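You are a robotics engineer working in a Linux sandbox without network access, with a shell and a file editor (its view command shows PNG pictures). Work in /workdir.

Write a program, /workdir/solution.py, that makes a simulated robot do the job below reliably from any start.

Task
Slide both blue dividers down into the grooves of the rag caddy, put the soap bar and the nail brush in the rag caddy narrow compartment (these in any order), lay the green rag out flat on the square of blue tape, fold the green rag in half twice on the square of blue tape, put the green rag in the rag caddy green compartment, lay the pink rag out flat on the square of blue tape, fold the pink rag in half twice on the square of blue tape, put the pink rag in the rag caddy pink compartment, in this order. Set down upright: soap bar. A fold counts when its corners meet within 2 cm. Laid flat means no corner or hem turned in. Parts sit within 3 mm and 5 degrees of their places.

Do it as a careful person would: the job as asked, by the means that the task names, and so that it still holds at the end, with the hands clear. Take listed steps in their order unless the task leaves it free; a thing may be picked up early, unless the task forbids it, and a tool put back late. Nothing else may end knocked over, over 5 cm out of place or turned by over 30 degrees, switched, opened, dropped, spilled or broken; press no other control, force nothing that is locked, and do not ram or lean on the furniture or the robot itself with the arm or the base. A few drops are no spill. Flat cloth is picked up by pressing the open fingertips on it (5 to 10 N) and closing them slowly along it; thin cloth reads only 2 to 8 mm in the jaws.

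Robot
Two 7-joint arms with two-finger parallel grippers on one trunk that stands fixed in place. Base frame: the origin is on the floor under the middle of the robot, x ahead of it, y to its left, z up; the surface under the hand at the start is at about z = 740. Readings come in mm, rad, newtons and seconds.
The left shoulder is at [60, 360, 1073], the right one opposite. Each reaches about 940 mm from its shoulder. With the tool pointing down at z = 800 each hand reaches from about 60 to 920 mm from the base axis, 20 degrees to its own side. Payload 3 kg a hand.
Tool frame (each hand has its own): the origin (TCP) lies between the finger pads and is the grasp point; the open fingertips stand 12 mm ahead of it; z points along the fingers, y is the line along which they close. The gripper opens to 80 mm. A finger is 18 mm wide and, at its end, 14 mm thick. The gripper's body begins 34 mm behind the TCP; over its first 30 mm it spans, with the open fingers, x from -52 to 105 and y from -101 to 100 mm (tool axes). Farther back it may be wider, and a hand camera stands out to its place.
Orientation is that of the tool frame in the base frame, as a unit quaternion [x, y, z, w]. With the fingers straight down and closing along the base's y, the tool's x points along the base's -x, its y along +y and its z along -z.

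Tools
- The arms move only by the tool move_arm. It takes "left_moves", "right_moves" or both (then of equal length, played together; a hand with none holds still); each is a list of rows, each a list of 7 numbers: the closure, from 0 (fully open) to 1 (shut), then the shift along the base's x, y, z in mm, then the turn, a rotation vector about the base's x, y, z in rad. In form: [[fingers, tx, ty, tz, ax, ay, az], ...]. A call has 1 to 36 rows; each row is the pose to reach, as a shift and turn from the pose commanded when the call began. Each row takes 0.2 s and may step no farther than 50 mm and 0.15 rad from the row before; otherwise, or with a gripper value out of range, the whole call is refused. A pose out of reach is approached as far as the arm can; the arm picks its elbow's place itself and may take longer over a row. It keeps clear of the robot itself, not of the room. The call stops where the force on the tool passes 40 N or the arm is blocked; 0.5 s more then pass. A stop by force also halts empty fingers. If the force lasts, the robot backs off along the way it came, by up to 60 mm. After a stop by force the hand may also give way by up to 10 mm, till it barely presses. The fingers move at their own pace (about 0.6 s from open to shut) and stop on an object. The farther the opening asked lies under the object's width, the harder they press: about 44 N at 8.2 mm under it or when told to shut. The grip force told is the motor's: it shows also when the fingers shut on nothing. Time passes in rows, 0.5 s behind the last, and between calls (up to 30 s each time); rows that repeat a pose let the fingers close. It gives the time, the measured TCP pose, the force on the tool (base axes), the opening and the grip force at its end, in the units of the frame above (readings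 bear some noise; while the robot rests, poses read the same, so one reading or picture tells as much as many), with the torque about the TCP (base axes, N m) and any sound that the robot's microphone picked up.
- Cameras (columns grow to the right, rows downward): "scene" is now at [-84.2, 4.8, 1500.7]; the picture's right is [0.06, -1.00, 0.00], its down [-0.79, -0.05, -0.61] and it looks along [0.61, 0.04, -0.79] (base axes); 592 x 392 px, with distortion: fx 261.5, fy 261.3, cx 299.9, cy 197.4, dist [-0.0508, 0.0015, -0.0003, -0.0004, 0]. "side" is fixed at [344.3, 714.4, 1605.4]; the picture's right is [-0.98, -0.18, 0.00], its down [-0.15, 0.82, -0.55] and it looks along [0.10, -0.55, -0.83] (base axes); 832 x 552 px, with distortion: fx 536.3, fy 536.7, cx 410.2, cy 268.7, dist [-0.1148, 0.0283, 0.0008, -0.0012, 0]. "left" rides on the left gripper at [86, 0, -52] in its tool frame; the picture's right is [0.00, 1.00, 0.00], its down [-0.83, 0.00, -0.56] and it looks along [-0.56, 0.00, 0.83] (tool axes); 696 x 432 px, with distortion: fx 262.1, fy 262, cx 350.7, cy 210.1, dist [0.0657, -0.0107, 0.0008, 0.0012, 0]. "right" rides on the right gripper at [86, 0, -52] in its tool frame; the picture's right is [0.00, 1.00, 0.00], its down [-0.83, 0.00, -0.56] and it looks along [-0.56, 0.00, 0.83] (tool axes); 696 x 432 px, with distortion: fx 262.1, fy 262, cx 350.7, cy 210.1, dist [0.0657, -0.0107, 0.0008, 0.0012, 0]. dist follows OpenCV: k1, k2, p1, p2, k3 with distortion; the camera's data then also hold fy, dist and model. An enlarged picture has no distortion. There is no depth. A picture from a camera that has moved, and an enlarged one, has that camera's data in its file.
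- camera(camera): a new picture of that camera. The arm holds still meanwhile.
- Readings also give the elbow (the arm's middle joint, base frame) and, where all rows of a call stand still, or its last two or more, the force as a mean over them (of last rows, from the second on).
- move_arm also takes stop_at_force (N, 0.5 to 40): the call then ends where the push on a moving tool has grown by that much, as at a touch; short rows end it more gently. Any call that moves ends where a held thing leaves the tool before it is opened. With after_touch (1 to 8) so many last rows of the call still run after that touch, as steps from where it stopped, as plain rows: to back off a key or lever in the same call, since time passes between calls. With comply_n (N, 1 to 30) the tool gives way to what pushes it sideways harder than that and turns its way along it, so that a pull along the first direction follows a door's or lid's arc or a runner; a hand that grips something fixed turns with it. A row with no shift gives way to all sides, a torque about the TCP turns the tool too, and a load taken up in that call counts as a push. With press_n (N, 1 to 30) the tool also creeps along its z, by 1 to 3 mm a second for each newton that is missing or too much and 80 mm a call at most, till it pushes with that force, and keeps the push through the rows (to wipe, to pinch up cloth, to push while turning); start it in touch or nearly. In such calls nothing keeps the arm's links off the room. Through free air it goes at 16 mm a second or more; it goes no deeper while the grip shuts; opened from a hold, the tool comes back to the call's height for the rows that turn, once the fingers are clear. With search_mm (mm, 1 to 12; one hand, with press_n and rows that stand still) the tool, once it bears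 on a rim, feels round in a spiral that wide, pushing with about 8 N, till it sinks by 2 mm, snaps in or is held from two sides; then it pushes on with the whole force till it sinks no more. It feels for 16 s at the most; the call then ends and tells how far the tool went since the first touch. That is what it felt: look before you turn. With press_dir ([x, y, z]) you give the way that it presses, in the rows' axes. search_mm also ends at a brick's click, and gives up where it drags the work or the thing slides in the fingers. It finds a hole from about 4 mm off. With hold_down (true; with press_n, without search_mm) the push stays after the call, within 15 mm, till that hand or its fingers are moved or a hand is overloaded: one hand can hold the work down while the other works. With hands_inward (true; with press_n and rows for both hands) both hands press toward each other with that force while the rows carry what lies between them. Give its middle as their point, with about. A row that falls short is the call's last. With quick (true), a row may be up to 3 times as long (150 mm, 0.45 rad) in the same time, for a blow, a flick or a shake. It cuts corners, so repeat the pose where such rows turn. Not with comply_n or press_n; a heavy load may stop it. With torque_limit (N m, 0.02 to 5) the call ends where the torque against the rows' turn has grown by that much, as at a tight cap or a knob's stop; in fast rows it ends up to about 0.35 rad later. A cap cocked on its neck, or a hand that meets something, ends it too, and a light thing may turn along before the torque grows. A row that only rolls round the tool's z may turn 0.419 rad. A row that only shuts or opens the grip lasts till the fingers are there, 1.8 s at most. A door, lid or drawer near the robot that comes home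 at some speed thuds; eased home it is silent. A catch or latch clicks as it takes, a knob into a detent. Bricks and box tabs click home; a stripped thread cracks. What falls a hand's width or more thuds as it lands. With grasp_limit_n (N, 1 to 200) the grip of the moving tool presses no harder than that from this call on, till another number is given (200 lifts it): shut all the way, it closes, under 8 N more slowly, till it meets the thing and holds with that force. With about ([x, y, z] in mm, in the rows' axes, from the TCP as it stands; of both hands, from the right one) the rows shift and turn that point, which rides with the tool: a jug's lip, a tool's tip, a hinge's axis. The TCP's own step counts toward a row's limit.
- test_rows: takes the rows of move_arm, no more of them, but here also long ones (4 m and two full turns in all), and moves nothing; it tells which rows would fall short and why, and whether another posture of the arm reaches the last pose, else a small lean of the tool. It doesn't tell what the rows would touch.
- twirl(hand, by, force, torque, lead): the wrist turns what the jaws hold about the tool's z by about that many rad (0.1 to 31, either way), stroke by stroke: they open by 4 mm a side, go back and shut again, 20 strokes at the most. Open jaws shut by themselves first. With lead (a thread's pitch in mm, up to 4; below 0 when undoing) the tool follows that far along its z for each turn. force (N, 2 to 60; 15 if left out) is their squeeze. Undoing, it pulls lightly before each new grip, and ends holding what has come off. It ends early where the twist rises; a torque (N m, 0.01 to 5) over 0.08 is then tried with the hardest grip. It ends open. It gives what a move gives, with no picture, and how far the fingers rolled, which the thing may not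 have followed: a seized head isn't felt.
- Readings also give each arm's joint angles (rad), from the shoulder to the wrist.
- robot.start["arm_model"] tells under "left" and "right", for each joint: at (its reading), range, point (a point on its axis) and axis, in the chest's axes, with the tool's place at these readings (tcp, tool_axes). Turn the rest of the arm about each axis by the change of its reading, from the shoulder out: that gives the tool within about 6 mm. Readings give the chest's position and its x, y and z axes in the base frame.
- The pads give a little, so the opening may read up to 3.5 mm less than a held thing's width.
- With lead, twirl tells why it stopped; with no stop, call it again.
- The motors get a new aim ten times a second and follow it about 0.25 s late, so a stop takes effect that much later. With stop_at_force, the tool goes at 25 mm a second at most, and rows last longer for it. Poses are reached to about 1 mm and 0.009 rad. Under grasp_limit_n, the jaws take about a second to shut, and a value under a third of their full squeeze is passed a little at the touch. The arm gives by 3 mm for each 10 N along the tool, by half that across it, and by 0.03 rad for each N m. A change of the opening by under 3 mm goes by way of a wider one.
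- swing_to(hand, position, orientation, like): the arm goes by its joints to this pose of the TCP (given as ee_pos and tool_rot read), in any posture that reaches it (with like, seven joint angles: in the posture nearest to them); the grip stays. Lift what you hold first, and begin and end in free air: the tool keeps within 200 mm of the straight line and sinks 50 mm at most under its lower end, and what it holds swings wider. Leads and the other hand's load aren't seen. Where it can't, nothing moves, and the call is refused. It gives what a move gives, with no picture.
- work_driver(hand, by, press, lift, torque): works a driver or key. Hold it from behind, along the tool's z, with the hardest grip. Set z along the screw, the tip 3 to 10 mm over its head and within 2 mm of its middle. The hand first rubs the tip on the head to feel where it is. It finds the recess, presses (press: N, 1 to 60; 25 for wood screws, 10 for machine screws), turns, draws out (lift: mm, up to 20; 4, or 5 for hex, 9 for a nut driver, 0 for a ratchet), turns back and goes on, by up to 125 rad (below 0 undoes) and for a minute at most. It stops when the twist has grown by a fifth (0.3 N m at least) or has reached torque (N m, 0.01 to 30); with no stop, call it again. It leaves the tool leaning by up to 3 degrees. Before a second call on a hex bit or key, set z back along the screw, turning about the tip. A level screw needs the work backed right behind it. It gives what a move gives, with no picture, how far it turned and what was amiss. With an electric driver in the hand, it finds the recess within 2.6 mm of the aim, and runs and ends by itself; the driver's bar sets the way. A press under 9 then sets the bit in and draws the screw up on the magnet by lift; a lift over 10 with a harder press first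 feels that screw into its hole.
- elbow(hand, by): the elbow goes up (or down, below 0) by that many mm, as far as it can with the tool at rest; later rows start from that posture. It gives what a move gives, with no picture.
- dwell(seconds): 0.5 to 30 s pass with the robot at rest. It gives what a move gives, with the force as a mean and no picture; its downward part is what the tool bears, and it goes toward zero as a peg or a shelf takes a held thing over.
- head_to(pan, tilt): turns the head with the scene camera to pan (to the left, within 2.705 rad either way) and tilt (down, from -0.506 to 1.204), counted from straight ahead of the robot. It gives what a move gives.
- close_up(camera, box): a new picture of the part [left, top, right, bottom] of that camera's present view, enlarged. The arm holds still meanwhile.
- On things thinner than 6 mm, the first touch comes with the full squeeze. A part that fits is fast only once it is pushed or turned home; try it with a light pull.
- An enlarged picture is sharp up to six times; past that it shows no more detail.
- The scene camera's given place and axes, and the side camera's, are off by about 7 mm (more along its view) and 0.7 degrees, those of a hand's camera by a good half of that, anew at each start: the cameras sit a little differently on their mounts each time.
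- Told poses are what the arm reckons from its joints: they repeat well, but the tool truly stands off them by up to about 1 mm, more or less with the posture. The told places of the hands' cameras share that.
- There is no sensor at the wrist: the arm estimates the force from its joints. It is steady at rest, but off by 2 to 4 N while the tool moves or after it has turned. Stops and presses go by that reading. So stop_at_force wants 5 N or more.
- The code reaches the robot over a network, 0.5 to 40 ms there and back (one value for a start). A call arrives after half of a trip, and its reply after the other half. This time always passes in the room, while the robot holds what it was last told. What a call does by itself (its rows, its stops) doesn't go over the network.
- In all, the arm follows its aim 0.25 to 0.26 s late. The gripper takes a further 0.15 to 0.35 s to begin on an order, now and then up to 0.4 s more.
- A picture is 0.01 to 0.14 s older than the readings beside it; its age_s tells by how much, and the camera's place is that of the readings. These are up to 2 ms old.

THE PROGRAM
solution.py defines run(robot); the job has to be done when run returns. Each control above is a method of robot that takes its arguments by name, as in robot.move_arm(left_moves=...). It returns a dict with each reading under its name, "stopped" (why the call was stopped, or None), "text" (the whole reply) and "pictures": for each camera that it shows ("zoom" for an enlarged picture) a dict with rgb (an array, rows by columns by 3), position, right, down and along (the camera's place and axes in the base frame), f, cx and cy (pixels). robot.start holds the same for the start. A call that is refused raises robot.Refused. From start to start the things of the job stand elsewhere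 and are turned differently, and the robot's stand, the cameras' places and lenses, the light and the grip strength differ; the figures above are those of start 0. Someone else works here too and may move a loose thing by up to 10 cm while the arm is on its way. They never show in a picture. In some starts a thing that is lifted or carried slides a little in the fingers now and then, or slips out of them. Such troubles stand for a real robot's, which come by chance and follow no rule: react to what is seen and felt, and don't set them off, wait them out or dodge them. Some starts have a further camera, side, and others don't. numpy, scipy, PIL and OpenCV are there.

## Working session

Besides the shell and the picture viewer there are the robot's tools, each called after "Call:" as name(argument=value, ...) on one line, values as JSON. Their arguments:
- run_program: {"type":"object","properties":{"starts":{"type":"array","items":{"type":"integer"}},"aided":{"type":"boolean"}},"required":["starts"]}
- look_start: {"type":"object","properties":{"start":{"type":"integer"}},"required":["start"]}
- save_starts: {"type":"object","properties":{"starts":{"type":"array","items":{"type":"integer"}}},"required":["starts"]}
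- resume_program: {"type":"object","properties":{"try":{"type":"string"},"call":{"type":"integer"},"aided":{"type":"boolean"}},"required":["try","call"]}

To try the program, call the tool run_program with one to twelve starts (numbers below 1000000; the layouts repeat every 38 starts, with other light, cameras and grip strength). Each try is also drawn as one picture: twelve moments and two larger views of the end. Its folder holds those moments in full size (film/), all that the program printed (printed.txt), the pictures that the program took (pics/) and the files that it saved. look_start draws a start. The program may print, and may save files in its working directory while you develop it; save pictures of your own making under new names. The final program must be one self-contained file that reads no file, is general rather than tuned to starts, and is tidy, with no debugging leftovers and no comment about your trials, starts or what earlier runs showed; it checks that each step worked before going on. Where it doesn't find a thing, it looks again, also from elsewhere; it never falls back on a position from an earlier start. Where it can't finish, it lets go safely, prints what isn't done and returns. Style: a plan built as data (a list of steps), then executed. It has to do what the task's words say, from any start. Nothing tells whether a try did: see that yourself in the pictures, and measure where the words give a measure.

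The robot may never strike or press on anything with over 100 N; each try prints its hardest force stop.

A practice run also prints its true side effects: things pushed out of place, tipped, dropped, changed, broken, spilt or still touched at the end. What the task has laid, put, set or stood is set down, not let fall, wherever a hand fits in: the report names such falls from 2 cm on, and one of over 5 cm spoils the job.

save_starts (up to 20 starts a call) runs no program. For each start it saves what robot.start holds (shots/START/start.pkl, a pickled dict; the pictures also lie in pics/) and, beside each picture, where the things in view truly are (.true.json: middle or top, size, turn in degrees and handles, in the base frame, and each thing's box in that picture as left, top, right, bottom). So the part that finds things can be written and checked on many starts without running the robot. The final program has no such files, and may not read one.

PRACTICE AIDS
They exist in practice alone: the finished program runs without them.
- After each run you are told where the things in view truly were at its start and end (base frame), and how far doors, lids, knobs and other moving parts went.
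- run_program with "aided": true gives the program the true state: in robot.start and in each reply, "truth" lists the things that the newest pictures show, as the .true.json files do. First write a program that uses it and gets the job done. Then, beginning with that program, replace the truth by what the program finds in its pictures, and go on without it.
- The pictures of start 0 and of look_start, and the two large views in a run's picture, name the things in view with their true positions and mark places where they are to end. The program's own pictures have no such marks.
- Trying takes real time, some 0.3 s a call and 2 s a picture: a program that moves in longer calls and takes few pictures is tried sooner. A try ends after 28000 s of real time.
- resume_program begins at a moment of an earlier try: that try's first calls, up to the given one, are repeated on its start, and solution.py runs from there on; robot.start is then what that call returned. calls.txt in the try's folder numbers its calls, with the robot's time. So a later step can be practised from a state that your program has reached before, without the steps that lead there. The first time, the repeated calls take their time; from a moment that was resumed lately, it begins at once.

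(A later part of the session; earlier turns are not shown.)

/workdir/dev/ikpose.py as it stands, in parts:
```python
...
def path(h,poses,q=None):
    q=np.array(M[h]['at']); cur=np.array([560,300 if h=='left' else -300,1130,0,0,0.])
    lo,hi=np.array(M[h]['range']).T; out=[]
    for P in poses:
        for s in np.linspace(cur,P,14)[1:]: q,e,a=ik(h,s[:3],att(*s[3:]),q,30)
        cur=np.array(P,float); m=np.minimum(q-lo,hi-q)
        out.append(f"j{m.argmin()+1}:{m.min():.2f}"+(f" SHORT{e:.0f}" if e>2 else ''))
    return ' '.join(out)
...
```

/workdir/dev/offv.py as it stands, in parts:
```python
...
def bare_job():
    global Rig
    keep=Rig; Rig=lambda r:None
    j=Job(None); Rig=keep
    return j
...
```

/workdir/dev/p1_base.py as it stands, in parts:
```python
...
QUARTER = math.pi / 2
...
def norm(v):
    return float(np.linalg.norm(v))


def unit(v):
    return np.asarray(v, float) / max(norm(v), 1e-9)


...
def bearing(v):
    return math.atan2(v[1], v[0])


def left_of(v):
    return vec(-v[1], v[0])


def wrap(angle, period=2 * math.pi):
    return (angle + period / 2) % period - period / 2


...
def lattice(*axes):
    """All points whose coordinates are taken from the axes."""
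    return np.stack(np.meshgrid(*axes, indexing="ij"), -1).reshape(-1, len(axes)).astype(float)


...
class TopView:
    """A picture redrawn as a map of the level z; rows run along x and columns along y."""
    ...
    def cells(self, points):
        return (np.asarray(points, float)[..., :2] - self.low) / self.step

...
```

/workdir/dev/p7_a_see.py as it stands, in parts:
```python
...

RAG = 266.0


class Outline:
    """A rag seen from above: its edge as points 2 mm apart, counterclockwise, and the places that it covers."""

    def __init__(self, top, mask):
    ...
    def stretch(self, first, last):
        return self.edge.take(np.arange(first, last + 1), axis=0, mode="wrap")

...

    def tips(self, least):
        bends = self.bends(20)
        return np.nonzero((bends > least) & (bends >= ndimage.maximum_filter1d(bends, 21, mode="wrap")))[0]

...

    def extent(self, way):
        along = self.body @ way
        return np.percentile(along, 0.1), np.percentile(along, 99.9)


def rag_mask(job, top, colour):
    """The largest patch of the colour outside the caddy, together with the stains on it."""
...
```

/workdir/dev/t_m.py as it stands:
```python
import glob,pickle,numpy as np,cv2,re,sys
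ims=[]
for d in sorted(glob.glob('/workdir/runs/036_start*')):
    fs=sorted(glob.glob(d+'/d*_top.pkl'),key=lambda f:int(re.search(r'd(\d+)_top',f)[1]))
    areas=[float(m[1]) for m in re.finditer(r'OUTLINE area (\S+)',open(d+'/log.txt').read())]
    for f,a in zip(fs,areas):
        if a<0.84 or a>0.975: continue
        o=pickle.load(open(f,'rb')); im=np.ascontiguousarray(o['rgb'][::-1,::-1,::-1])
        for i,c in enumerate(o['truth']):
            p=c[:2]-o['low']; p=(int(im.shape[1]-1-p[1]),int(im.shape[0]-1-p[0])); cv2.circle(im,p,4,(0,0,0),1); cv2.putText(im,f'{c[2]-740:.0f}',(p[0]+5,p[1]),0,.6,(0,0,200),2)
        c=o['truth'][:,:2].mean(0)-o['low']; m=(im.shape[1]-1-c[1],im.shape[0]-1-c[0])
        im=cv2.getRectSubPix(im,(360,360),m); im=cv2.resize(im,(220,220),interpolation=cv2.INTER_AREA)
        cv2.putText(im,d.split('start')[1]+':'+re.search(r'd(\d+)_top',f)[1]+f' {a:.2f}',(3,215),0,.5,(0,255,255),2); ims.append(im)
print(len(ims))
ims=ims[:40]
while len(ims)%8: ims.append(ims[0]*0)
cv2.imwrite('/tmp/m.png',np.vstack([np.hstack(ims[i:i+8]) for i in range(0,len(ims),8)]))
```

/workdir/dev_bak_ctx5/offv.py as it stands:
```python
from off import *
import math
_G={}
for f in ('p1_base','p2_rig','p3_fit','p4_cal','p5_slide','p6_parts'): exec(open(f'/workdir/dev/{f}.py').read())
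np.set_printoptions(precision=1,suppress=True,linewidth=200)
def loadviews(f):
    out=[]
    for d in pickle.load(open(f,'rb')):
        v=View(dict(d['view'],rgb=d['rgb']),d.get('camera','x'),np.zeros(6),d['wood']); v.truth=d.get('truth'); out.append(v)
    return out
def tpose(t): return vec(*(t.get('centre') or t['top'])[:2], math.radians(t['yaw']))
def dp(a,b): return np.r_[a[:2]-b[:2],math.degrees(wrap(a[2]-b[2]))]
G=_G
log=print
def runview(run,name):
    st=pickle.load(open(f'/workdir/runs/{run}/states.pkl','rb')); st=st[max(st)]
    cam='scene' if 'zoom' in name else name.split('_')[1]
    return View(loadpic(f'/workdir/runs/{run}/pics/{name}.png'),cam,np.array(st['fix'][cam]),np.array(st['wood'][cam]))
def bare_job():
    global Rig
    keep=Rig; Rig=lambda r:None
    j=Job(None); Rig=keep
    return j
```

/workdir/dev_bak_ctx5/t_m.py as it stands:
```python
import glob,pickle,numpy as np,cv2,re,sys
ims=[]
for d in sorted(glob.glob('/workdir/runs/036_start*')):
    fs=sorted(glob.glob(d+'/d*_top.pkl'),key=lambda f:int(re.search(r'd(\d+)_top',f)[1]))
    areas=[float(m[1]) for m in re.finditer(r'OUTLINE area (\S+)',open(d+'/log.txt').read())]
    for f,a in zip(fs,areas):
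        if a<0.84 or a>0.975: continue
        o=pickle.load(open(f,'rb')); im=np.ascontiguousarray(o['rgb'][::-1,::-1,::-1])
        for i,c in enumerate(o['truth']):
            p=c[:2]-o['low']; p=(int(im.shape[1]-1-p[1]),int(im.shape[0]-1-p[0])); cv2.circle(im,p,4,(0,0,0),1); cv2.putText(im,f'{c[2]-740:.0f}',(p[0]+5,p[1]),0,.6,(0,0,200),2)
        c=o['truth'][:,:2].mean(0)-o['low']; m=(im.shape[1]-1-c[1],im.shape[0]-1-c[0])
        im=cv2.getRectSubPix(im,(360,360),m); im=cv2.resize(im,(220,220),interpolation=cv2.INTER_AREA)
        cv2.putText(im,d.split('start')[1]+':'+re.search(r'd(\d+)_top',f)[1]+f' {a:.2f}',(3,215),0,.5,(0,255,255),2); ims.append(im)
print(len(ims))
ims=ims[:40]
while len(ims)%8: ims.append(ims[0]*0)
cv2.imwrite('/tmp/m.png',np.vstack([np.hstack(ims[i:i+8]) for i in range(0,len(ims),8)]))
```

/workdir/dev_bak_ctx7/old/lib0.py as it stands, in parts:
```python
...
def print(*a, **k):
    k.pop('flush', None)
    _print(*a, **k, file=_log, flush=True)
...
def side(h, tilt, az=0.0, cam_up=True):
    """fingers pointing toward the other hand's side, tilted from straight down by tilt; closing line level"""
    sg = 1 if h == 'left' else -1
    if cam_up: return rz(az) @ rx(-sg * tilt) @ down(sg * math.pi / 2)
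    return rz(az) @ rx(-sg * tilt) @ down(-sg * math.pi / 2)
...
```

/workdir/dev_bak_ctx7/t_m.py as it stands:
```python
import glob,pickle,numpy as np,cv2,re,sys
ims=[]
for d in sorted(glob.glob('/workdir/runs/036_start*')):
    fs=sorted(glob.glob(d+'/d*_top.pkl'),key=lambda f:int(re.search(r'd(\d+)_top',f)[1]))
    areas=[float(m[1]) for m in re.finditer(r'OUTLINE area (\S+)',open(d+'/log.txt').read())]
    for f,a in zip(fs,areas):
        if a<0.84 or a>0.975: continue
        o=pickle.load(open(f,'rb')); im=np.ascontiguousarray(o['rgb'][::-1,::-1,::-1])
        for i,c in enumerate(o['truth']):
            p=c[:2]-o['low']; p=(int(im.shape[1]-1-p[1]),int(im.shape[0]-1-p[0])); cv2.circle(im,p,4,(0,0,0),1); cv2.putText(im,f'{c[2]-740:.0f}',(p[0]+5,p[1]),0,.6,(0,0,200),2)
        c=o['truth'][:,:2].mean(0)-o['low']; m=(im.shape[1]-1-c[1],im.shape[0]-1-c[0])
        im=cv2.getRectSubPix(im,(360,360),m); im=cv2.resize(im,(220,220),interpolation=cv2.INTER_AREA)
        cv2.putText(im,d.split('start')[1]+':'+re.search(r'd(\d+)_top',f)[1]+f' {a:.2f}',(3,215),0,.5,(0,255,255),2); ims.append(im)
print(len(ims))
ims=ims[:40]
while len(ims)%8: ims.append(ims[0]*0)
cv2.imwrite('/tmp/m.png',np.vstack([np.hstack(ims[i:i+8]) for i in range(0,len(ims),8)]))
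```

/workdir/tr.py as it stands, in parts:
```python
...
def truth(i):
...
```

View /tmp/m.png

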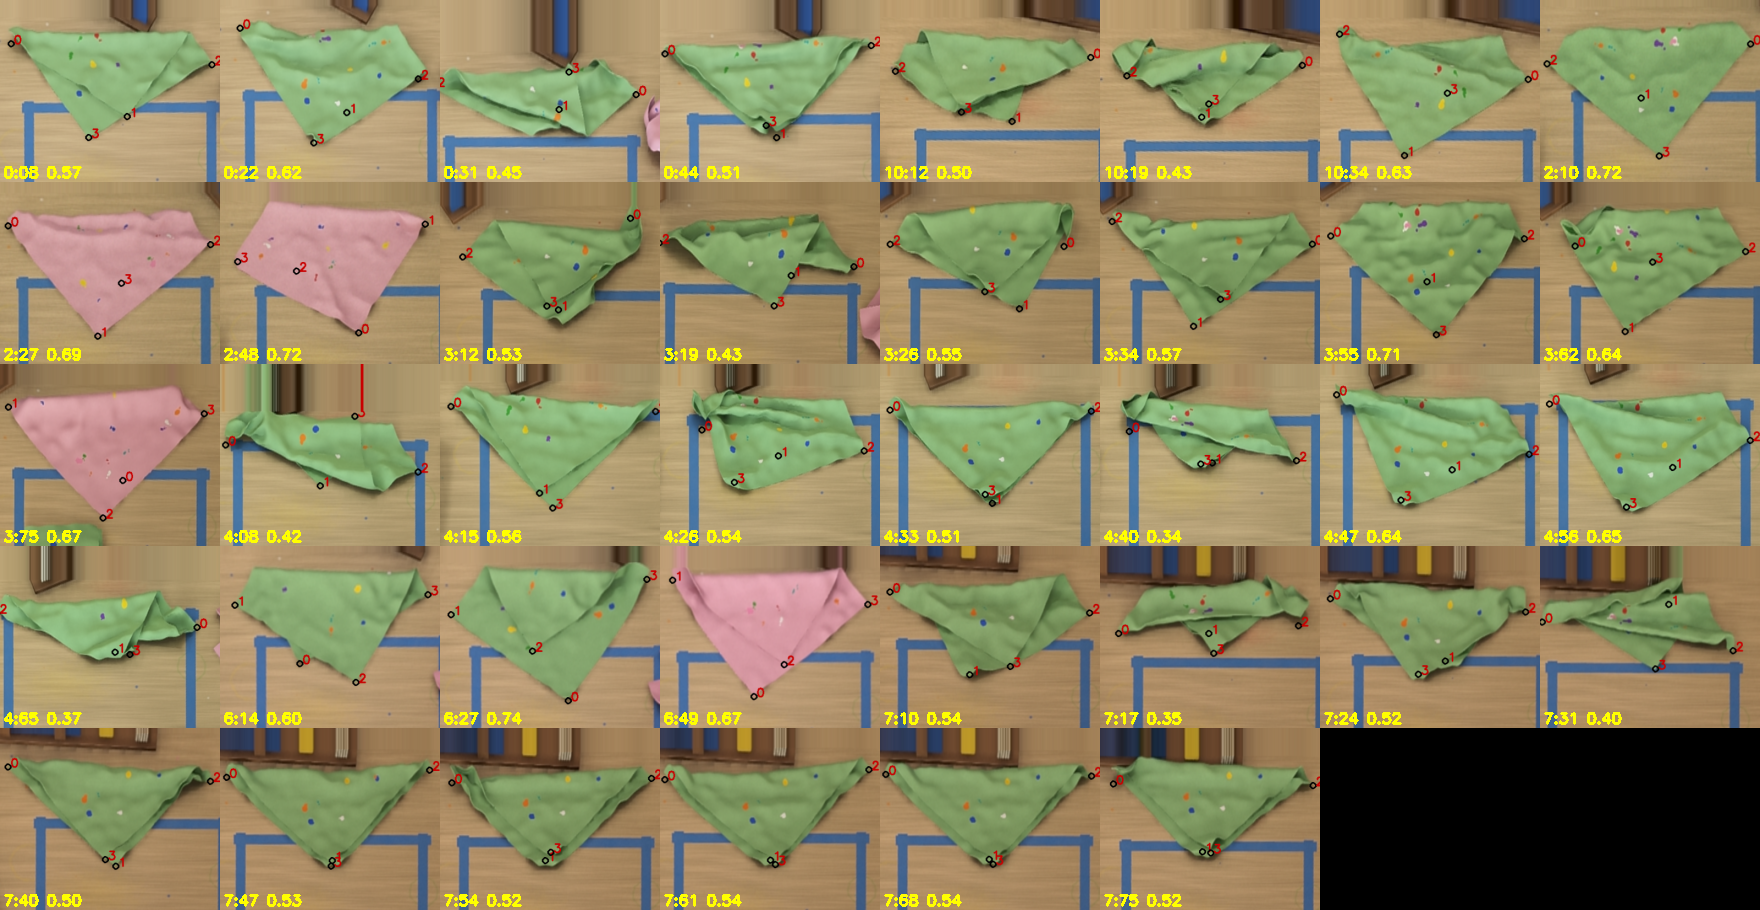

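```bash
cd /workdir/dev; python3 t_m.py; grep -h "STOP" ../runs/036_start*/log.txt | cut -d' ' -f3- | cut -c1-70 | sed 's/[0-9]\+/N/g' | sort | uniq -c; sed -n 1,400p ../runs/036_start2/log.txt | awk '{c=substr($2,2)+0; if (c>=120 && c<=300) print}' | cut -c1-210 | head -70
```

```text
35
      2    STOP in row N (left hand): the arm was blocked (arm near the other
      3    STOP in row N (left hand): the arm was blocked (arm near the other 
      1    STOP in row N (left hand): the force on the tool passed its limit 
      1    STOP in row N (left hand): the held thing left the tool; the comman
      6    STOP in row N (right hand): the arm was blocked (forearm on someth
     11    STOP in row N (right hand): the arm was blocked (forearm on somethi
      2    STOP in row N (right hand): the arm was blocked; the commanded pos
      9    STOP in row N (right hand): the arm was blocked; the commanded pose
      6    STOP in row N (right hand): the force on the tool changed by as muc
     13    STOP in row N (right hand): the force on the tool passed its limit 
      1    STOP in row N (right hand): the held thing left the tool; the comma
228s c124       TRUE green [[700, -287, 748], [602, -88, 749], [664, 83, 741], [497, -121, 742]] sides [222, 182, 264, 262] open 0.67 top 764.0
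228s c124 OUTLINE area 0.719 corners 3 err [[1, 1], [7, -2], [2, -2]] hems 2 flat False
228s c124 relay sense -1 {'left': (array([673.5,  52.5]), -2.27), 'right': (array([ 527.6, -122.7]), 0.88)}
236s c126 pressed | l p[673.5  52.2 754.2] y-129.8 F[ 0.9 -1.5  3.9] w30.6 | r p[ 527.6 -122.8  754.2] y50.6 F[ 0.5 -2.4  5.6] w29.6
241s c127 pinched | l p[673.6  52.2 754.2] y-129.7 F[ 0.7 -0.8  3.8] w2.9 | r p[ 527.8 -122.7  754.3] y50.3 F[ 1.4 -1.8  5.8] w2.7
257s c135       TRUE green [[572, -264, 742], [567, 0, 741], [309, 0, 742], [335, -239, 741]] sides [264, 258, 240, 238] open 0.92 top 756.0
257s c135 OUTLINE area 0.921 corners 3 err [[0, 1], [3, 3], [0, -1]] hems 2 flat False
257s c135 relay sense -1 {'left': (array([553.2, -21.4]), -3.13), 'right': (array([326.2, -24.5]), 0.01)}
266s c137 pressed | l p[553.3 -22.5 754.4] y-179.1 F[-0.5 -1.2  4.3] w29.6 | r p[326.2 -23.6 753.9] y0.7 F[ 1.4 -5.6  9.7] w30.0
271s c138 pinched | l p[553.6 -22.3 754.5] y-179.2 F[0.9 0.2 5. ] w2.7 | r p[326.9 -23.8 754.1] y0.9 F[ 0.4 -1.4  5.9] w2.9
289s c146       TRUE green [[570, 12, 742], [320, 6, 741], [312, -255, 741], [565, -250, 752]] sides [250, 261, 253, 262] open 0.95 top 755.0
289s c146 OUTLINE area 0.963 corners 4 err [[0, -1], [9, -1], [0, -1], [-5, -6]] hems 4 flat True
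289s c146 diagonals 360.9 371.4
301s c152       TRUE green [[572, 8, 742], [306, 10, 741], [309, -256, 741], [572, -257, 746]] sides [266, 266, 263, 265] open 1.0 top 747.0
301s c152 OUTLINE area 1.000 corners 4 err [[1, -1], [4, 0], [-1, 0], [-2, -1]] hems 4 flat True
301s c152 diagonals 371.9 380.0
308s c155    STOP in row 3 (right hand): the force on the tool passed its limit at 40
313s c158       TRUE green [[574, 9, 742], [307, 9, 741], [309, -256, 741], [573, -256, 746]] sides [267, 265, 264, 265] open 1.0 top 746.0
313s c158 OUTLINE area 1.001 corners 4 err [[-1, 0], [4, 0], [-1, 0], [0, 0]] hems 4 flat True
313s c158 diagonals 375.2 378.5
313s c158 FLAT
318s c160    corner err scene [-0.3 -0.2] [-2.3 -1.4]
318s c160    corner err scene [-0.7  0.4] [0.6 0.8]
318s c161    corner err scene [-0.6 -0.4] [0.9 0.4]
318s c161    corner err scene [ 3.9 -0.2] [3.7 2.8]
322s c163 pressed | l p[441.   -9.9 754. ] y-89.2 F[-0.6  2.2  9.4] w30.0 | r p[ 442.6 -236.2  754.1] y91.0 F[3.3 0.1 3.5] w30.0
327s c164 pinched | l p[440.8  -9.7 754. ] y-89.2 F[ 1.8 -0.4  8. ] w2.9 | r p[ 443.1 -235.7  754. ] y90.8 F[ 0.7 -0.9  7.5] w2.9
341s c170 FOLD1 miss [ 5. -1.  8.] [ 6. -0.  2.] corners [[-10, -131, 1], [-5, -132, 9], [-7, 133, 6], [-1, 132, 8]] top 759.0
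341s c170    strip slant 0.007 x [-127.8    0.1] y 263.0 area 0.489
352s c172 pressed | l p[ 399.1 -128.2  756.9] y0.5 F[-0.8  2.8 10.1] w55.9 | r p[ 487.4 -125.8  757.1] y180.7 F[-3.1 -2.3 13.1] w55.9
354s c173 pinched | l p[ 399.1 -128.5  756.9] y0.4 F[ 1.5 -0.4 10.3] w3.6 | r p[ 487.6 -125.1  757.2] y180.9 F[ 0.8 -1.1 10.5] w4.4
376s c182 FOLD2 green spread 14.2 [[-9, 12, 1], [-16, 7, 1], [-12, 3, 2], [-8, 3, 12]] top 761.0 open 0.26
376s c182    pack 79.8 136.5 area 0.144
379s c184 recheck doubt 0.59 rag caddy (280, 280, 0.28) [0.1 0.1 0.3]
384s c187 pack pinched | l p[472.2   5.  756.1] y-0.2 F[0.5 2.1 9.6] w2.1
399s c192 STOWED green spread 252.8 [[-98, 36, 1], [-6, -82, 8], [-55, -30, 10], [-82, 159, 11]] top 802.0 open 0.37
399s c192 ===== pink
403s c194       TRUE pink [[623, -445, 741], [584, -342, 750], [528, -341, 741], [549, -554, 741]] sides [111, 57, 214, 132] open 0.34 top 806.0
403s c194 OUTLINE area 0.359 corners 3 err [[2, 1], [5, -2], [0, 2]] hems 0 flat False
409s c196 pressed | r p[ 527.6 -364.2  754. ] y95.5 F[ 2.2 -0.7  6.2] w50.2
415s c197 pinched | r p[ 528.1 -364.6  754. ] y95.3 F[2.7 0.5 3.9] w3.6
443s c213 SCAN length 329 tip [-73.8  13.4 970.9] miss 12.4 true [-77.   18.9 967.3] [15.2 18.   2. ] corner drops [ -9 226 235 333]
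453s c220 TOOK left w 1.9 miss [3.3 0.4] off [-0.1  0.6 -0.1] corners at [ 26 110 130 330]
483s c238 SCAN length 333 tip [ 26.  -28.9 966.7] miss 3.2 true [ 23.7 -29.5 963. ] [10.3  2.7  2. ] corner drops [ -1 204 235 338]
498s c246 TOOK right w 1.9 miss [-4.4  2.3] off [-0.1  0.1 -0.4] corners at [ 56  66 119 285]
513s c254       TRUE pink [[708, 54, 754], [508, -109, 741], [674, -314, 749], [604, -152, 741]] sides [258, 264, 177, 231] open 0.67 top 758.0
513s c254 OUTLINE area 0.687 corners 2 err [[3, 3], [-1, 1]] hems 1 flat False
513s c254 relay sense -1 {'left': (array([ 535.9, -105.5]), -0.87), 'right': (array([ 684.3, -282.4]), 2.27)}
521s c256 pressed | l p[ 535.8 -106.1  754.1] y-49.9 F[0.  0.1 4.5] w29.8 | r p[ 685.4 -282.8  754. ] y130.1 F[ 2.5 -0.6  2.2] w29.8
526s c257 pinched | l p[ 536.6 -105.8  754.7] y-49.8 F[ 2.  -1.7  3.3] w2.9 | r p[ 685.3 -282.1  754.1] y130.2 F[ 3.5 -0.4  3.4] w2.9
542s c265       TRUE pink [[569, 11, 745], [313, -3, 741], [350, -255, 741], [560, -244, 748]] sides [256, 255, 210, 255] open 0.87 top 760.0
542s c265 OUTLINE area 0.874 corners 3 err [[-4, -5], [-1, 0], [-1, 3]] hems 2 flat False
542s c265 relay sense -1 {'left': (array([338.2, -13.5]), -1.44), 'right': (array([ 367.2, -240.3]), 1.7)}
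548s c267    STOP in row 4 (right hand): the force on the tool passed its limit at 40
548s c267 pressed | l p[338.9 -13.7 754.5] y-82.8 F[0.2 0.5 0.8] w29.8 | r p[ 368.3 -240.3  755.2] y97.4 F[ 1.4 -0.9 -0.2] w29.8
554s c268 pinched | l p[338.9 -13.2 754.5] y-82.9 F[0.3 2.9 2.5] w2.7 | r p[ 368.  -240.4  755.2] y97.4 F[ 0.8 -1.   2.1] w0.4
556s c270    STOP in row 4 (right hand): the force on the tool passed its limit at 40
556s c270 pressed | r p[ 368.5 -240.1  754.4] y97.4 F[ 0.2  0.9 15.4] w20.9
562s c271 pinched | r p[ 368.  -240.1  755. ] y97.4 F[ 1.9 -1.3  5.4] w0.0
563s c272 DROPPED 2.7 30.0
570s c278 survey score 0.79 doubt 1.08 rag caddy (188, 219, 0.2) [-1.6 -0.7  0.5] [-9.1 -1.2  1. ]
570s c280       TRUE pink [[563, 17, 745], [310, -4, 741], [365, -256, 741], [561, -240, 748]] sides [254, 258, 197, 257] open 0.89 top 760.0
570s c280 OUTLINE area 0.879 corners 3 err [[-25, -1], [0, -1], [-2, 1]] hems 2 flat False
570s c280 relay sense -1 {'left': (array([334.1, -16.7]), -1.45), 'right': (array([ 361.8, -236.7]), 1.7)}
577s c282 pressed | l p[334.9 -16.8 754.2] y-82.8 F[-1.8  1.7  6.6] w29.6 | r p[ 361.8 -236.5  755. ] y97.3 F[3.3 0.  2.7] w30.0
583s c283 pinched | l p[334.8 -17.2 754.3] y-83.1 F[0.1 1.8 5.6] w2.7 | r p[ 361.7 -236.6  754.8] y97.0 F[2.7 1.4 7.3] w4.0
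599s c291       TRUE pink [[569, -14, 746], [313, 0, 741], [340, -255, 741], [532, -266, 748]] sides [256, 256, 192, 255] open 0.88 top 760.0
599s c291 OUTLINE area 0.877 corners 3 err [[-24, 0], [0, 1], [-1, 2]] hems 2 flat False
599s c291 relay sense -1 {'left': (array([335.8, -14.8]), -1.55), 'right': (array([ 339.6, -237.2]), 1.59)}
605s c293 pressed | l p[335.6 -15.7 753.9] y-89.1 F[ 1.6  3.6 17.3] w29.6 | r p[ 339.6 -237.8  754.4] y90.9 F[ 2.8 -0.6 13.3] w29.8
```

View /tmp/m.png

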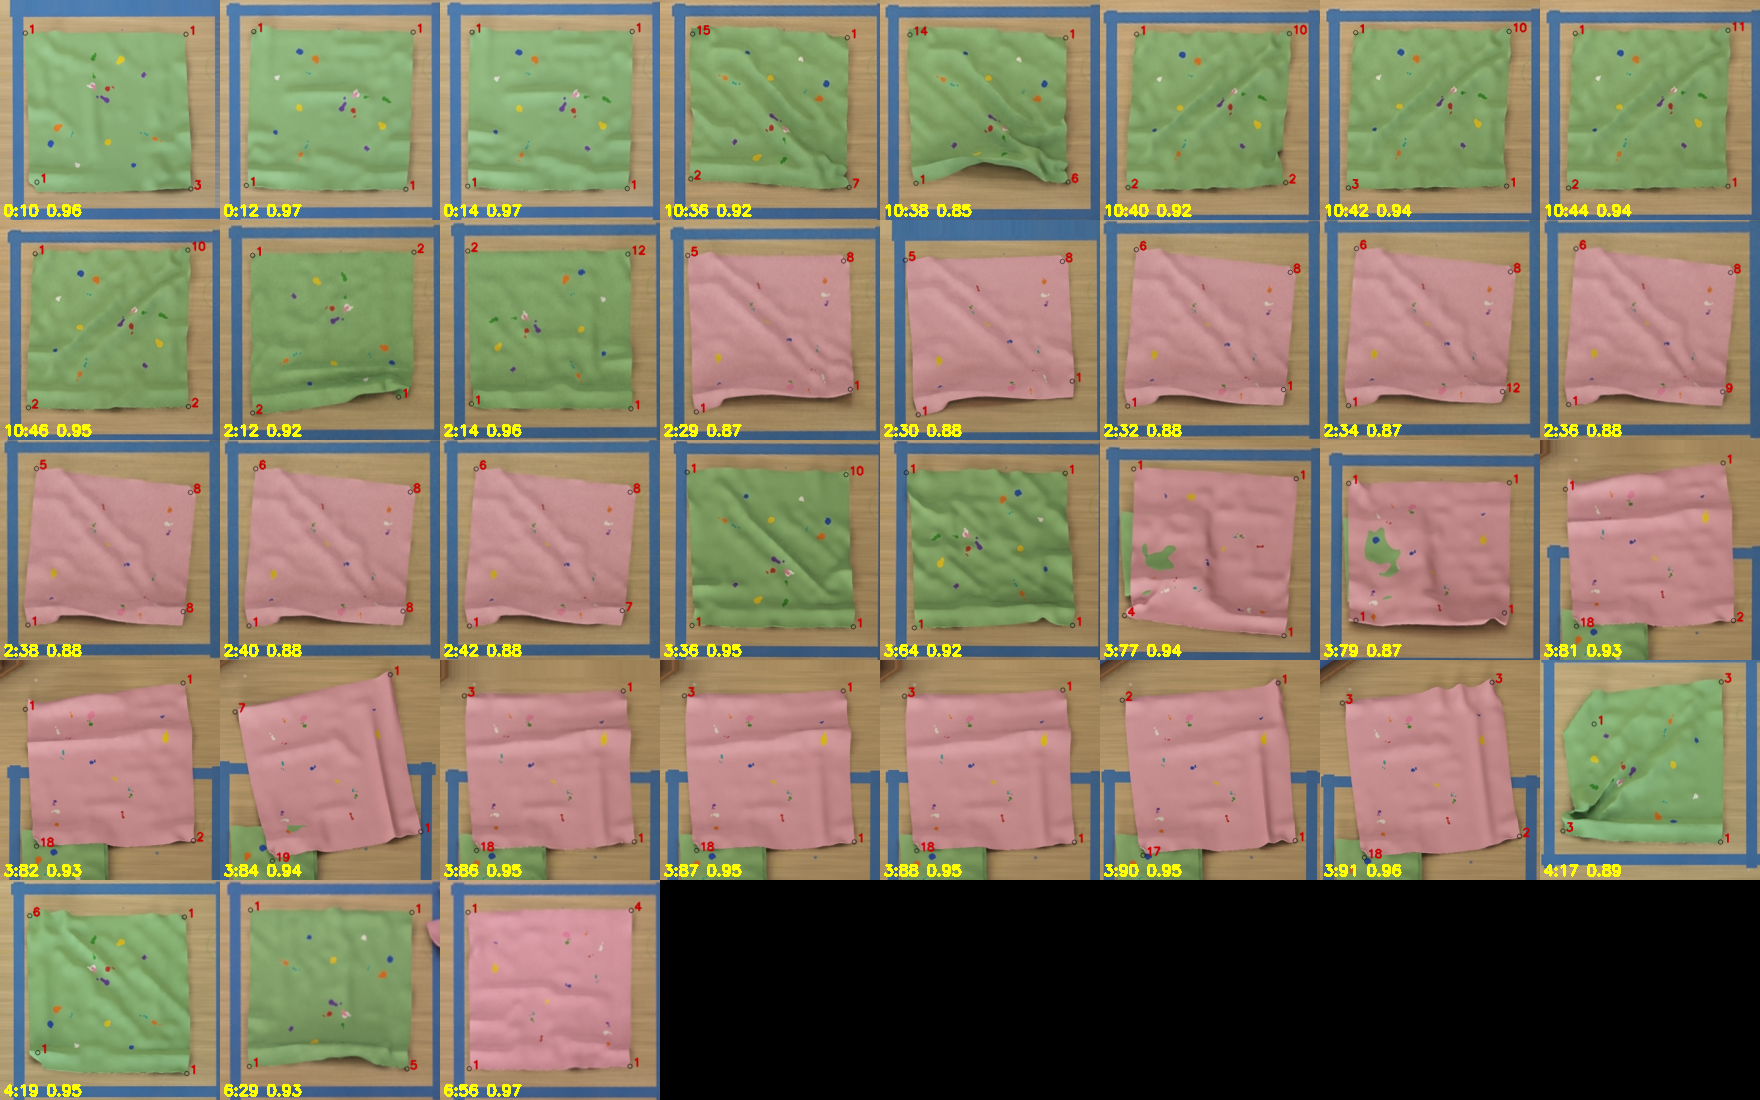

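```bash
cd /workdir/dev; cp -r /workdir/dev /workdir/dev_bak_ctx9; cat offv.py t_pack.py; grep -h -B1 "FOLD1" ../runs/036_start*/log.txt | cut -c1-170; grep -h "pinched" ../runs/036_start*/log.txt | grep -o "w[0-9.]*" | tr -d w | sort -n | awk '{b=int($1); c[b]++} END{for(k in c) print k, c[k]}' | sort -n | tr '\n' ';'
```

```text
from off import *
import math
_G={}
for f in ('p1_base','p2_rig','p3_fit','p4_cal','p5_slide','p6_parts','p6_recover'): exec(open(f'/workdir/dev/{f}.py').read())
np.set_printoptions(precision=1,suppress=True,linewidth=200)
def loadviews(f):
    out=[]
    for d in pickle.load(open(f,'rb')):
        v=View(dict(d['view'],rgb=d['rgb']),d.get('camera','x'),np.zeros(6),d['wood']); v.truth=d.get('truth'); out.append(v)
    return out
def tpose(t): return vec(*(t.get('centre') or t['top'])[:2], math.radians(t['yaw']))
def dp(a,b): return np.r_[a[:2]-b[:2],math.degrees(wrap(a[2]-b[2]))]
G=_G
log=print
def runview(run,name):
    st=pickle.load(open(f'/workdir/runs/{run}/states.pkl','rb')); st=st[max(st)]
    cam='scene' if 'zoom' in name else name.split('_')[1]
    return View(loadpic(f'/workdir/runs/{run}/pics/{name}.png'),cam,np.array(st['fix'][cam]),np.array(st['wood'][cam]))
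def bare_job():
    global Rig
    keep=Rig; Rig=lambda r:None
    j=Job(None); Rig=keep
    return j
import glob, os
def picname(run, call):
    calls=[l.split() for l in open(f'/workdir/runs/{run}/calls.txt') if l[0].isdigit()]
    k=[int(c[0]) for c in calls if c[3] in ('camera','close_up')].index(call)
    fs=[os.path.basename(f)[:-4] for f in sorted(glob.glob(f'/workdir/runs/{run}/pics/*.png'), key=lambda f:int(os.path.basename(f).split('_')[0])) if not os.path.basename(f).startswith('000')]
    return fs[k]
def callview(run, call):
    name=picname(run, call)
    sts=pickle.load(open(f'/workdir/runs/{run}/states.pkl','rb')); st=sts[min([k for k in sts if k>=call] or [max(sts)])]
    cam='scene' if 'zoom' in name else name.split('_')[1]
    v=View(loadpic(f'/workdir/runs/{run}/pics/{name}.png'),cam,np.array(st['fix'][cam]),np.array(st['wood'][cam])); v.name=name; v.state=st
    return v
from offv import *
import re,glob
for f in ('p7_a_see',): exec(open(f'/workdir/dev/{f}.py').read())
ims=[]
for st in (2,3,6):
    run=f'036_start{st}'
    pics=sorted(glob.glob(f'/workdir/runs/{run}/pics/*.png'),key=lambda f:int(f.split('/')[-1].split('_')[0]))
    code=''.join(p.split('_')[-1][0] for p in pics)
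    packs=sorted(glob.glob(f'/workdir/runs/{run}/d*_pack.pkl'),key=lambda f:int(re.search(r'/d(\d+)_',f)[1]))
    for m,pk in zip(re.finditer('zlrzzl',code),packs):
        t=pickle.load(open(pk,'rb'))['truth']; c=np.array(t['own_corners'])
        row=[]
        for k in (3,4):
            v=runview(run,pics[m.start()+k].split('/')[-1][:-4])
            cen=c[:,:2].mean(0)+(-60,60 if k==4 else -20); hw=vec(110,110 if k==4 else 170)
            top=TopView(v,cen-hw,cen+hw,TABLE+6,0.7); im=topimg(top)
            if k==4:
                for p in c: cv2.circle(im,tuple(toppx(top,p).astype(int).tolist()),3,(0,0,255),1)
            row.append(im)
        ims.append(row[1])
cv2.imwrite('/tmp/m.png',np.hstack(ims))
327s c164 pinched | l p[440.8  -9.7 754. ] y-89.2 F[ 1.8 -0.4  8. ] w2.9 | r p[ 443.1 -235.7  754. ] y90.8 F[ 0.7 -0.9  7.5] w2.9
341s c170 FOLD1 miss [ 5. -1.  8.] [ 6. -0.  2.] corners [[-10, -131, 1], [-5, -132, 9], [-7, 133, 6], [-1, 132, 8]] top 759.0
--
656s c357 pinched | l p[442.6  42.4 754.4] y-90.1 F[0.9 0.4 4.1] w2.9 | r p[ 441.1 -186.1  754.1] y89.7 F[-0.5 -2.9  5.2] w3.0
668s c363 FOLD1 miss [ 6.   5.1 11. ] [4. 0. 3.] corners [[-11, -133, 1], [-5, -128, 12], [-12, 134, 1], [-8, 134, 4]] top 760.0
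--
1156s c626 pinched | l p[439.3  43.4 754.3] y-89.8 F[ 1.9 -2.8  1.5] w2.9 | r p[ 440.3 -184.   754.2] y90.4 F[-0.4 -4.1  4.1] w2.6
1169s c632 FOLD1 miss [7. 4. 0.] [ 4. -1.  1.] corners [[-10, -133, 1], [-3, -129, 1], [-8, 135, 1], [-4, 134, 2]] top 759.0
--
553s c336 pinched | l p[442.8  38.9 754.2] y-90.3 F[ 2.6 -0.4  1.1] w2.6 | r p[ 441.8 -191.1  753.7] y89.4 F[-0.6  1.4  6.9] w2.6
566s c342 FOLD1 miss [5.  3.1 0. ] [7.  1.1 0. ] corners [[-9, -135, 1], [-4, -132, 1], [-11, 133, 1], [-4, 134, 1]] top 753.0
--
1060s c590 pinched | l p[442.   42.5 754. ] y-90.2 F[ 3.  -2.6  2.6] w2.6 | r p[ 442.  -185.9  753.6] y90.0 F[-3.7  0.   6.4] w2.9
1073s c596 FOLD1 miss [7.  0.9 5. ] [7.  1.9 1. ] corners [[-11, -134, 1], [-4, -133, 6], [-10, 133, 2], [-3, 135, 3]] top 754.0
0 35;1 3;2 83;3 35;4 16;5 1;7 3;9 3;10 2;11 1;17 1;19 2;20 1;
```

```bash
cd /workdir/dev; python3 - <<'EOF'
s=open('p7_a_see.py').read()
a=s.index('    def tips(self, least):'); b=s.index('    def extent(self, way):')
new='''    def covers(self, point):
        return cv2.pointPolygonTest(self.edge.astype(np.float32), tuple(map(float, point)), False) > 0

    def corners(self):
        """The tips of the outline, counterclockwise."""
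        bends, corners = self.bends(20), []
        for index in np.nonzero((bends > 0.8) & (bends >= ndimage.maximum_filter1d(bends, 21, mode="wrap")))[0]:
            sides = [self.stretch(index - 19, index - 5), self.stretch(index + 5, index + 19)]
            ways = [unit(side[-5:].mean(axis=0) - side[:5].mean(axis=0)) for side in sides]
            point, flaw = self.edge[index], abs(wrap(bearing(ways[1]) - bearing(ways[0])) - QUARTER) / 0.45
            if flaw < 2:
                normals = np.array([left_of(way) for way in ways])
                crossing = np.linalg.solve(normals, [side.mean(axis=0) @ n for side, n in zip(sides, normals)])
                cut = np.linalg.norm(self.stretch(index - 5, index + 5) - crossing, axis=1).min()
                flaw = max(flaw, cut / 6, *(np.ptp(side @ n) / 7 for side, n in zip(sides, normals)))
                point = crossing if flaw < 1 else point
            corners.append(Corner(index, point, min(flaw, 2.0)))
        return corners

    def bow(self, first, second):
        """How far the edge between two corners strays from the straight line."""
        between = self.stretch(first.index, second.index + len(self.edge) * (second.index < first.index))
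        return np.abs((between - first.point) @ left_of(unit(second.point - first.point))).max()

    def hems(self):
        """Stretches of the edge that may be whole hems, as (flaw, first corner, second corner); the rag is on their left."""
        hems = []
        for first, second in itertools.permutations(self.corners(), 2):
            length, bow = norm(second.point - first.point), self.bow(first, second)
            if 222 < length < 282 and bow < 28:
                hems.append((first.flaw + second.flaw + abs(length - RAG + 4) / 15 + bow / 12, first, second))
        return hems

'''
s=s[:a]+new+s[b:]
s=s.replace('''RAG = 266.0

''','''RAG = 266.0

# A tip of an outline. Its flaw is under 1 if it is square, has straight sides and is not cut short.
Corner = collections.namedtuple("Corner", "index point flaw")

''',1)
open('p7_a_see.py','w').write(s)
EOF
cat > t_hem.py <<'EOF'
from offv import *
import re,sys
exec(open('/workdir/dev/p7_a_see.py').read())
def load(f):
    o=pickle.load(open(f,'rb')); top=TopView.__new__(TopView)
    top.low=o['low']; top.step=o.get('step',1.0); top.rgb=o['rgb'].astype(np.float32); top.tint=o['tint'].astype(np.float32); top.seen=np.ones(top.rgb.shape[:2],bool)
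    top.grid=top.low+lattice(np.arange(top.seen.shape[0]),np.arange(top.seen.shape[1])).reshape(*top.seen.shape,2)*top.step
    sts=pickle.load(open(os.path.dirname(f)+'/states.pkl','rb')); st=sts[max(sts)]
    job=bare_job(); job.square=np.array(st['square']); job.caddy.pose=np.array(st['things'][0][0])
    out=Outline(top,rag_mask(job,top,o['colour'])); out.truth=o['truth']; out.job=job
    out.tag=f.split('start')[1].split('/')[0]+':'+re.search(r'/d(\d+)_',f)[1]
    return out
def files(run,kind='top'):
    return [f for d in sorted(glob.glob(f'/workdir/runs/{run}_start*')) for f in sorted(glob.glob(d+f'/d*_{kind}.pkl'),key=lambda f:int(re.search(r'/d(\d+)_',f)[1]))]
if __name__=='__main__':
    for f in files(sys.argv[1]):
        o=load(f); a=o.area/RAG**2
        if not float(sys.argv[2])<a<float(sys.argv[3]): continue
        T=o.truth[:,:2]; row=[]
        for flaw,p,q in sorted(o.hems(),key=lambda h:h[0]):
            k=min(((max(norm(p.point-T[i]),norm(q.point-T[(i+s)%4])),i,s) for i in range(4) for s in (1,-1)))
            row.append(f'{flaw:.1f}@{math.degrees(bearing(q.point-p.point)):.0f}:{k[0]:.0f}')
        print(o.tag,f'{a:.2f}','corners',[f'{c.flaw:.1f}:{min(norm(c.point-t) for t in T):.0f}' for c in o.corners()] if a>0.8 else len(o.corners()),*row)
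EOF
python3 t_hem.py 036 0 0.8
```

```text
0:01 0.25 corners 4
0:08 0.57 corners 4 1.1@-58:6 3.8@-145:27
0:15 0.37 corners 6
0:22 0.62 corners 4 3.7@-56:23 4.1@-145:12 5.3@92:183
0:24 0.34 corners 4 4.4@-13:109
0:31 0.45 corners 6 4.4@93:63 6.0@99:14
0:33 0.28 corners 4
0:44 0.51 corners 5 4.6@97:189 5.5@-131:15 5.7@-49:15 5.8@-126:15 6.4@-45:15
0:46 0.33 corners 5 3.7@-18:99
10:01 0.27 corners 8
10:12 0.50 corners 6 5.2@87:165
10:19 0.43 corners 4 6.1@85:158
10:25 0.31 corners 5
10:27 0.26 corners 5
10:34 0.63 corners 4 2.8@-58:3 4.4@-153:11
2:01 0.27 corners 6
2:03 0.35 corners 5 5.1@144:83
2:10 0.72 corners 3 1.0@-130:3 1.4@-39:7
2:20 0.36 corners 5
2:27 0.69 corners 4 1.4@-50:4 3.7@-143:15
2:43 0.39 corners 4
2:48 0.72 corners 4 2.7@-31:9 2.9@-119:8
3:01 0.23 corners 7
3:03 0.28 corners 5
3:12 0.53 corners 5
3:19 0.43 corners 4 5.0@-120:7 6.5@100:118
3:26 0.55 corners 5 1.3@-117:6
3:27 0.36 corners 6
3:34 0.57 corners 4 1.3@-56:2 3.1@-145:15
3:40 0.28 corners 5
3:55 0.71 corners 6 3.4@-133:6 3.8@90:183 5.4@-43:6
3:62 0.64 corners 4 1.3@-57:3 4.4@-149:53
3:68 0.40 corners 3
3:75 0.67 corners 4 1.0@-44:2 2.5@-140:3
4:01 0.29 corners 6 5.9@-111:72
4:08 0.43 corners 4
4:15 0.57 corners 5 2.2@-135:9 3.4@-44:21 5.8@86:190
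4:26 0.54 corners 6 4.0@87:157 5.3@-71:23
4:33 0.51 corners 3 4.2@-47:12 4.7@-137:20
4:40 0.34 corners 5 5.2@89:138
4:47 0.64 corners 5 2.9@-67:11 4.4@-152:15
4:56 0.65 corners 6 3.0@-58:11 3.5@-147:17
4:58 0.31 corners 6
4:65 0.37 corners 5 4.4@92:127
6:01 0.27 corners 7
6:14 0.60 corners 6 2.7@-122:2
6:27 0.74 corners 4 2.1@-127:3
6:35 0.38 corners 5
6:40 0.35 corners 4
6:49 0.67 corners 4 1.4@-51:4 3.8@-147:21
6:50 0.66 corners 5 1.4@-50:3 3.4@-145:17 6.0@95:193
6:51 0.65 corners 4 1.5@-49:2 3.5@-143:17
6:52 0.65 corners 5 1.6@-48:3 3.5@-142:16
6:53 0.65 corners 4 1.5@-47:2 3.4@-140:15
6:54 0.65 corners 4 1.4@-46:3 3.7@-140:16
7:01 0.25 corners 6
7:03 0.23 corners 8
7:10 0.54 corners 4 3.2@-62:14
7:17 0.36 corners 7 6.3@88:134
7:24 0.52 corners 6 4.5@-57:16
7:31 0.40 corners 6 3.8@100:54
7:40 0.50 corners 3 2.8@-133:2 5.3@-47:12
7:47 0.53 corners 2
7:54 0.52 corners 4 7.4@89:161
7:61 0.53 corners 2
7:68 0.54 corners 3
7:75 0.52 corners 6 6.7@79:177
```

```bash
cd /workdir/dev; python3 t_hem.py 036 0.8 1.1 | tr -d "'"
```

```text
0:10 0.96 corners [0.2:2, 0.3:3, 0.5:1] 1.3@89:3 1.4@2:3
0:12 0.97 corners [0.3:1, 0.4:1, 1.6:12, 0.2:3] 1.2@-91:3 1.4@-3:1 2.9@176:12 3.1@88:12
0:14 0.97 corners [0.3:1, 0.4:0, 1.9:8, 0.3:2] 1.2@-91:2 1.4@-2:1 3.0@89:8 3.4@177:8
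10:36 0.92 corners [0.7:5, 0.7:4, 0.5:14, 0.6:3] 2.0@-93:5 2.2@179:14 2.4@85:14 3.0@-0:5
10:38 0.85 corners [0.5:5, 0.7:4, 0.5:12, 0.6:3] 1.9@-178:12 2.3@85:12 3.4@-0:5
10:40 0.92 corners [0.5:2, 0.8:1, 0.6:3, 0.5:2] 1.7@-88:2 2.0@176:3 2.7@90:3 3.5@-2:2
10:42 0.94 corners [0.4:2, 0.8:3, 0.6:3, 0.3:3] 1.0@-89:3 1.6@177:3 2.2@-1:3 2.5@90:3
10:44 0.94 corners [0.4:1, 0.7:2, 0.6:2, 0.2:2] 0.9@-90:2 1.7@177:2 1.9@-0:2 2.5@91:2
10:46 0.95 corners [0.5:1, 0.8:2, 0.7:3, 0.2:2] 1.1@-90:2 1.8@177:3 1.9@-0:2 2.6@91:3
2:12 0.92 corners [0.9:15, 0.3:1, 0.9:4, 0.3:1] 1.6@-179:4 1.8@90:4 2.5@-83:15 4.0@-2:15
2:14 0.96 corners [0.6:1, 0.3:9, 0.3:1, 0.5:8] 0.9@91:9 1.2@1:9 1.7@-177:8 1.8@-91:8
2:15 1.00 corners [0.3:1, 0.3:4, 0.1:1, 0.4:2] 0.8@91:4 1.0@180:2 1.0@-0:4 1.1@-89:2
2:16 1.00 corners [0.5:1, 0.4:4, 0.2:1, 0.2:0] 0.8@-180:1 1.1@91:4 1.2@-90:1 1.5@0:4
2:29 0.87 corners [0.6:7, 1.3:6, 0.4:1, 0.7:3] 1.7@-178:3 2.7@89:6 2.7@-83:7
2:30 0.88 corners [0.3:25, 1.4:6, 0.4:1, 0.6:2] 1.8@-176:2 2.5@91:6 2.9@-83:25 4.5@3:25
2:32 0.88 corners [0.4:24, 1.2:6, 0.4:1, 0.7:2] 1.9@177:2 2.5@83:6 3.1@-89:24
2:34 0.87 corners [0.9:19, 1.2:6, 0.4:1, 0.7:3] 1.9@177:3 2.5@83:6 3.6@-89:19
2:36 0.88 corners [0.4:22, 1.0:9, 0.3:2, 0.6:3] 1.7@177:3 2.2@83:9 3.3@-90:22 4.5@-4:22
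2:38 0.88 corners [0.5:1, 0.5:22, 1.1:8, 0.4:1] 1.8@177:1 2.5@83:8 2.9@-90:22 4.7@-4:22
2:40 0.88 corners [0.7:23, 1.2:8, 0.3:1, 0.6:2] 1.8@177:2 2.5@83:8 3.3@-90:23 4.9@-3:23
2:42 0.88 corners [0.4:23, 1.2:8, 0.4:0, 0.4:3] 1.8@177:3 2.6@83:8 3.1@-89:23 4.7@-4:23
3:36 0.95 corners [0.3:1, 0.2:6, 0.4:1, 0.5:2] 1.0@-90:2 1.3@90:6 1.4@2:6 1.9@-178:2
3:37 0.99 corners [0.4:1, 0.2:4, 0.4:1, 0.2:1] 0.7@180:1 0.8@0:4 0.9@-90:1 1.3@90:4
3:64 0.92 corners [0.7:3, 0.7:3, 0.5:2, 0.2:2] 1.4@-177:2 1.7@90:3 2.3@2:3 2.5@-90:3
3:65 0.99 corners [0.5:2, 0.7:3, 0.3:2, 0.2:2] 0.9@-179:2 1.4@-90:2 1.4@90:3 1.5@0:3
3:77 0.94 corners [0.3:1, 0.5:3, 0.4:2, 0.8:5] 1.1@-4:3 1.3@87:3 1.6@-97:5 2.8@177:5
3:79 0.87 corners [1.0:20, 0.5:0, 0.8:6, 0.4:11] 2.0@89:6 2.7@-91:20 3.6@-180:11 4.0@-2:20
3:81 0.93 corners [0.4:1, 0.3:2, 0.3:12, 1.3:7] 1.1@97:12 1.8@3:2 3.1@-89:7 4.4@-175:12
3:82 0.93 corners [0.4:1, 0.2:2, 0.3:10, 1.3:6] 1.3@97:10 1.7@3:2 3.0@-89:6 4.4@-175:10
3:84 0.94 corners [0.3:1, 0.5:5, 0.4:9, 1.2:29, 2.0:10] 1.5@11:5 1.7@103:9 3.2@-84:29 4.4@-80:10 4.6@-171:29 5.0@-165:10
3:86 0.95 corners [0.3:1, 0.8:4, 0.5:4, 1.0:7] 1.9@92:4 2.3@3:4 2.6@-88:7 3.3@-175:7
3:87 0.95 corners [0.3:1, 0.9:4, 0.5:4, 1.2:6] 1.9@92:4 2.3@3:4 2.7@-88:6 3.3@-175:6
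3:88 0.95 corners [0.3:1, 0.8:4, 0.4:4, 1.2:6] 1.8@92:4 2.2@4:4 2.7@-88:6 3.2@-175:6
3:90 0.95 corners [0.6:1, 0.4:5, 0.5:6, 0.8:6] 1.7@6:5 2.4@97:6 2.5@-172:6 3.2@-84:6
3:91 0.96 corners [0.3:1, 0.4:4, 0.4:6, 1.2:11] 1.7@11:4 2.6@-173:11 2.8@99:6 2.9@-80:11
4:17 0.89 corners [0.5:2, 0.6:5, 1.3:56, 2.0:28, 0.9:4] 1.7@0:5 2.3@-93:4
4:19 0.95 corners [0.3:3, 1.2:3, 0.8:6, 1.7:13] 2.5@2:3 3.2@88:6 3.9@-96:13 4.8@-180:13
6:29 0.93 corners [0.2:2, 0.7:2, 0.3:1, 0.4:1] 1.4@179:1 1.6@90:2 1.6@-2:2 2.5@-90:2
6:30 0.98 corners [0.5:3, 0.4:2, 0.2:1, 0.4:0] 1.0@-179:1 1.1@0:3 1.2@89:2 1.7@-91:3
6:31 1.00 corners [0.6:2, 0.5:2, 0.2:2, 0.5:1] 1.1@180:2 1.2@90:2 1.5@0:2 1.7@-90:2
6:56 0.97 corners [0.2:2, 0.2:2, 0.4:1, 0.2:2] 0.8@-89:2 0.9@-1:2 1.4@-179:2 1.4@91:2
6:57 1.00 corners [0.5:1, 0.4:2, 0.2:1, 0.1:1] 0.7@-179:1 1.0@-91:1 1.4@91:2 1.5@0:2
```

```bash
cd /workdir/dev; cat > t_hem2.py <<'EOF'
from t_hem import *
ims=[]
for f in files(sys.argv[1]):
    tag=f.split('start')[1].split('/')[0]+':'+re.search(r'/d(\d+)_',f)[1]
    if tag not in sys.argv[2:]: continue
    o=load(f); top=o.top
    im=cv2.resize(np.ascontiguousarray(top.rgb.astype(np.uint8)[::-1,::-1,::-1]),None,fx=1.5,fy=1.5)
    px=lambda P:np.rint(1.5*(np.array(top.seen.shape[::-1])-.5-top.cells(np.array(P))[...,::-1])).astype(np.int32)
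    cv2.polylines(im,[px(o.edge)],True,(255,255,255),1)
    for c in o.corners(): cv2.circle(im,tuple(px(c.point).tolist()),4,(0,0,255),1)
    for c in o.truth: cv2.circle(im,tuple(px(c).tolist()),2,(0,0,0),-1)
    im=cv2.getRectSubPix(im,(500,500),tuple(px(o.centre).astype(float).tolist())); cv2.putText(im,tag,(5,490),0,.7,(0,255,255),2); ims.append(im)
while len(ims)%3: ims.append(ims[0]*0)
cv2.imwrite('/tmp/m.png',np.vstack([np.hstack(ims[i:i+3]) for i in range(0,len(ims),3)]))
EOF
python3 t_hem2.py 036 0:12 10:46 2:14 2:16 7:47 7:68
```

```text
(no output)
```

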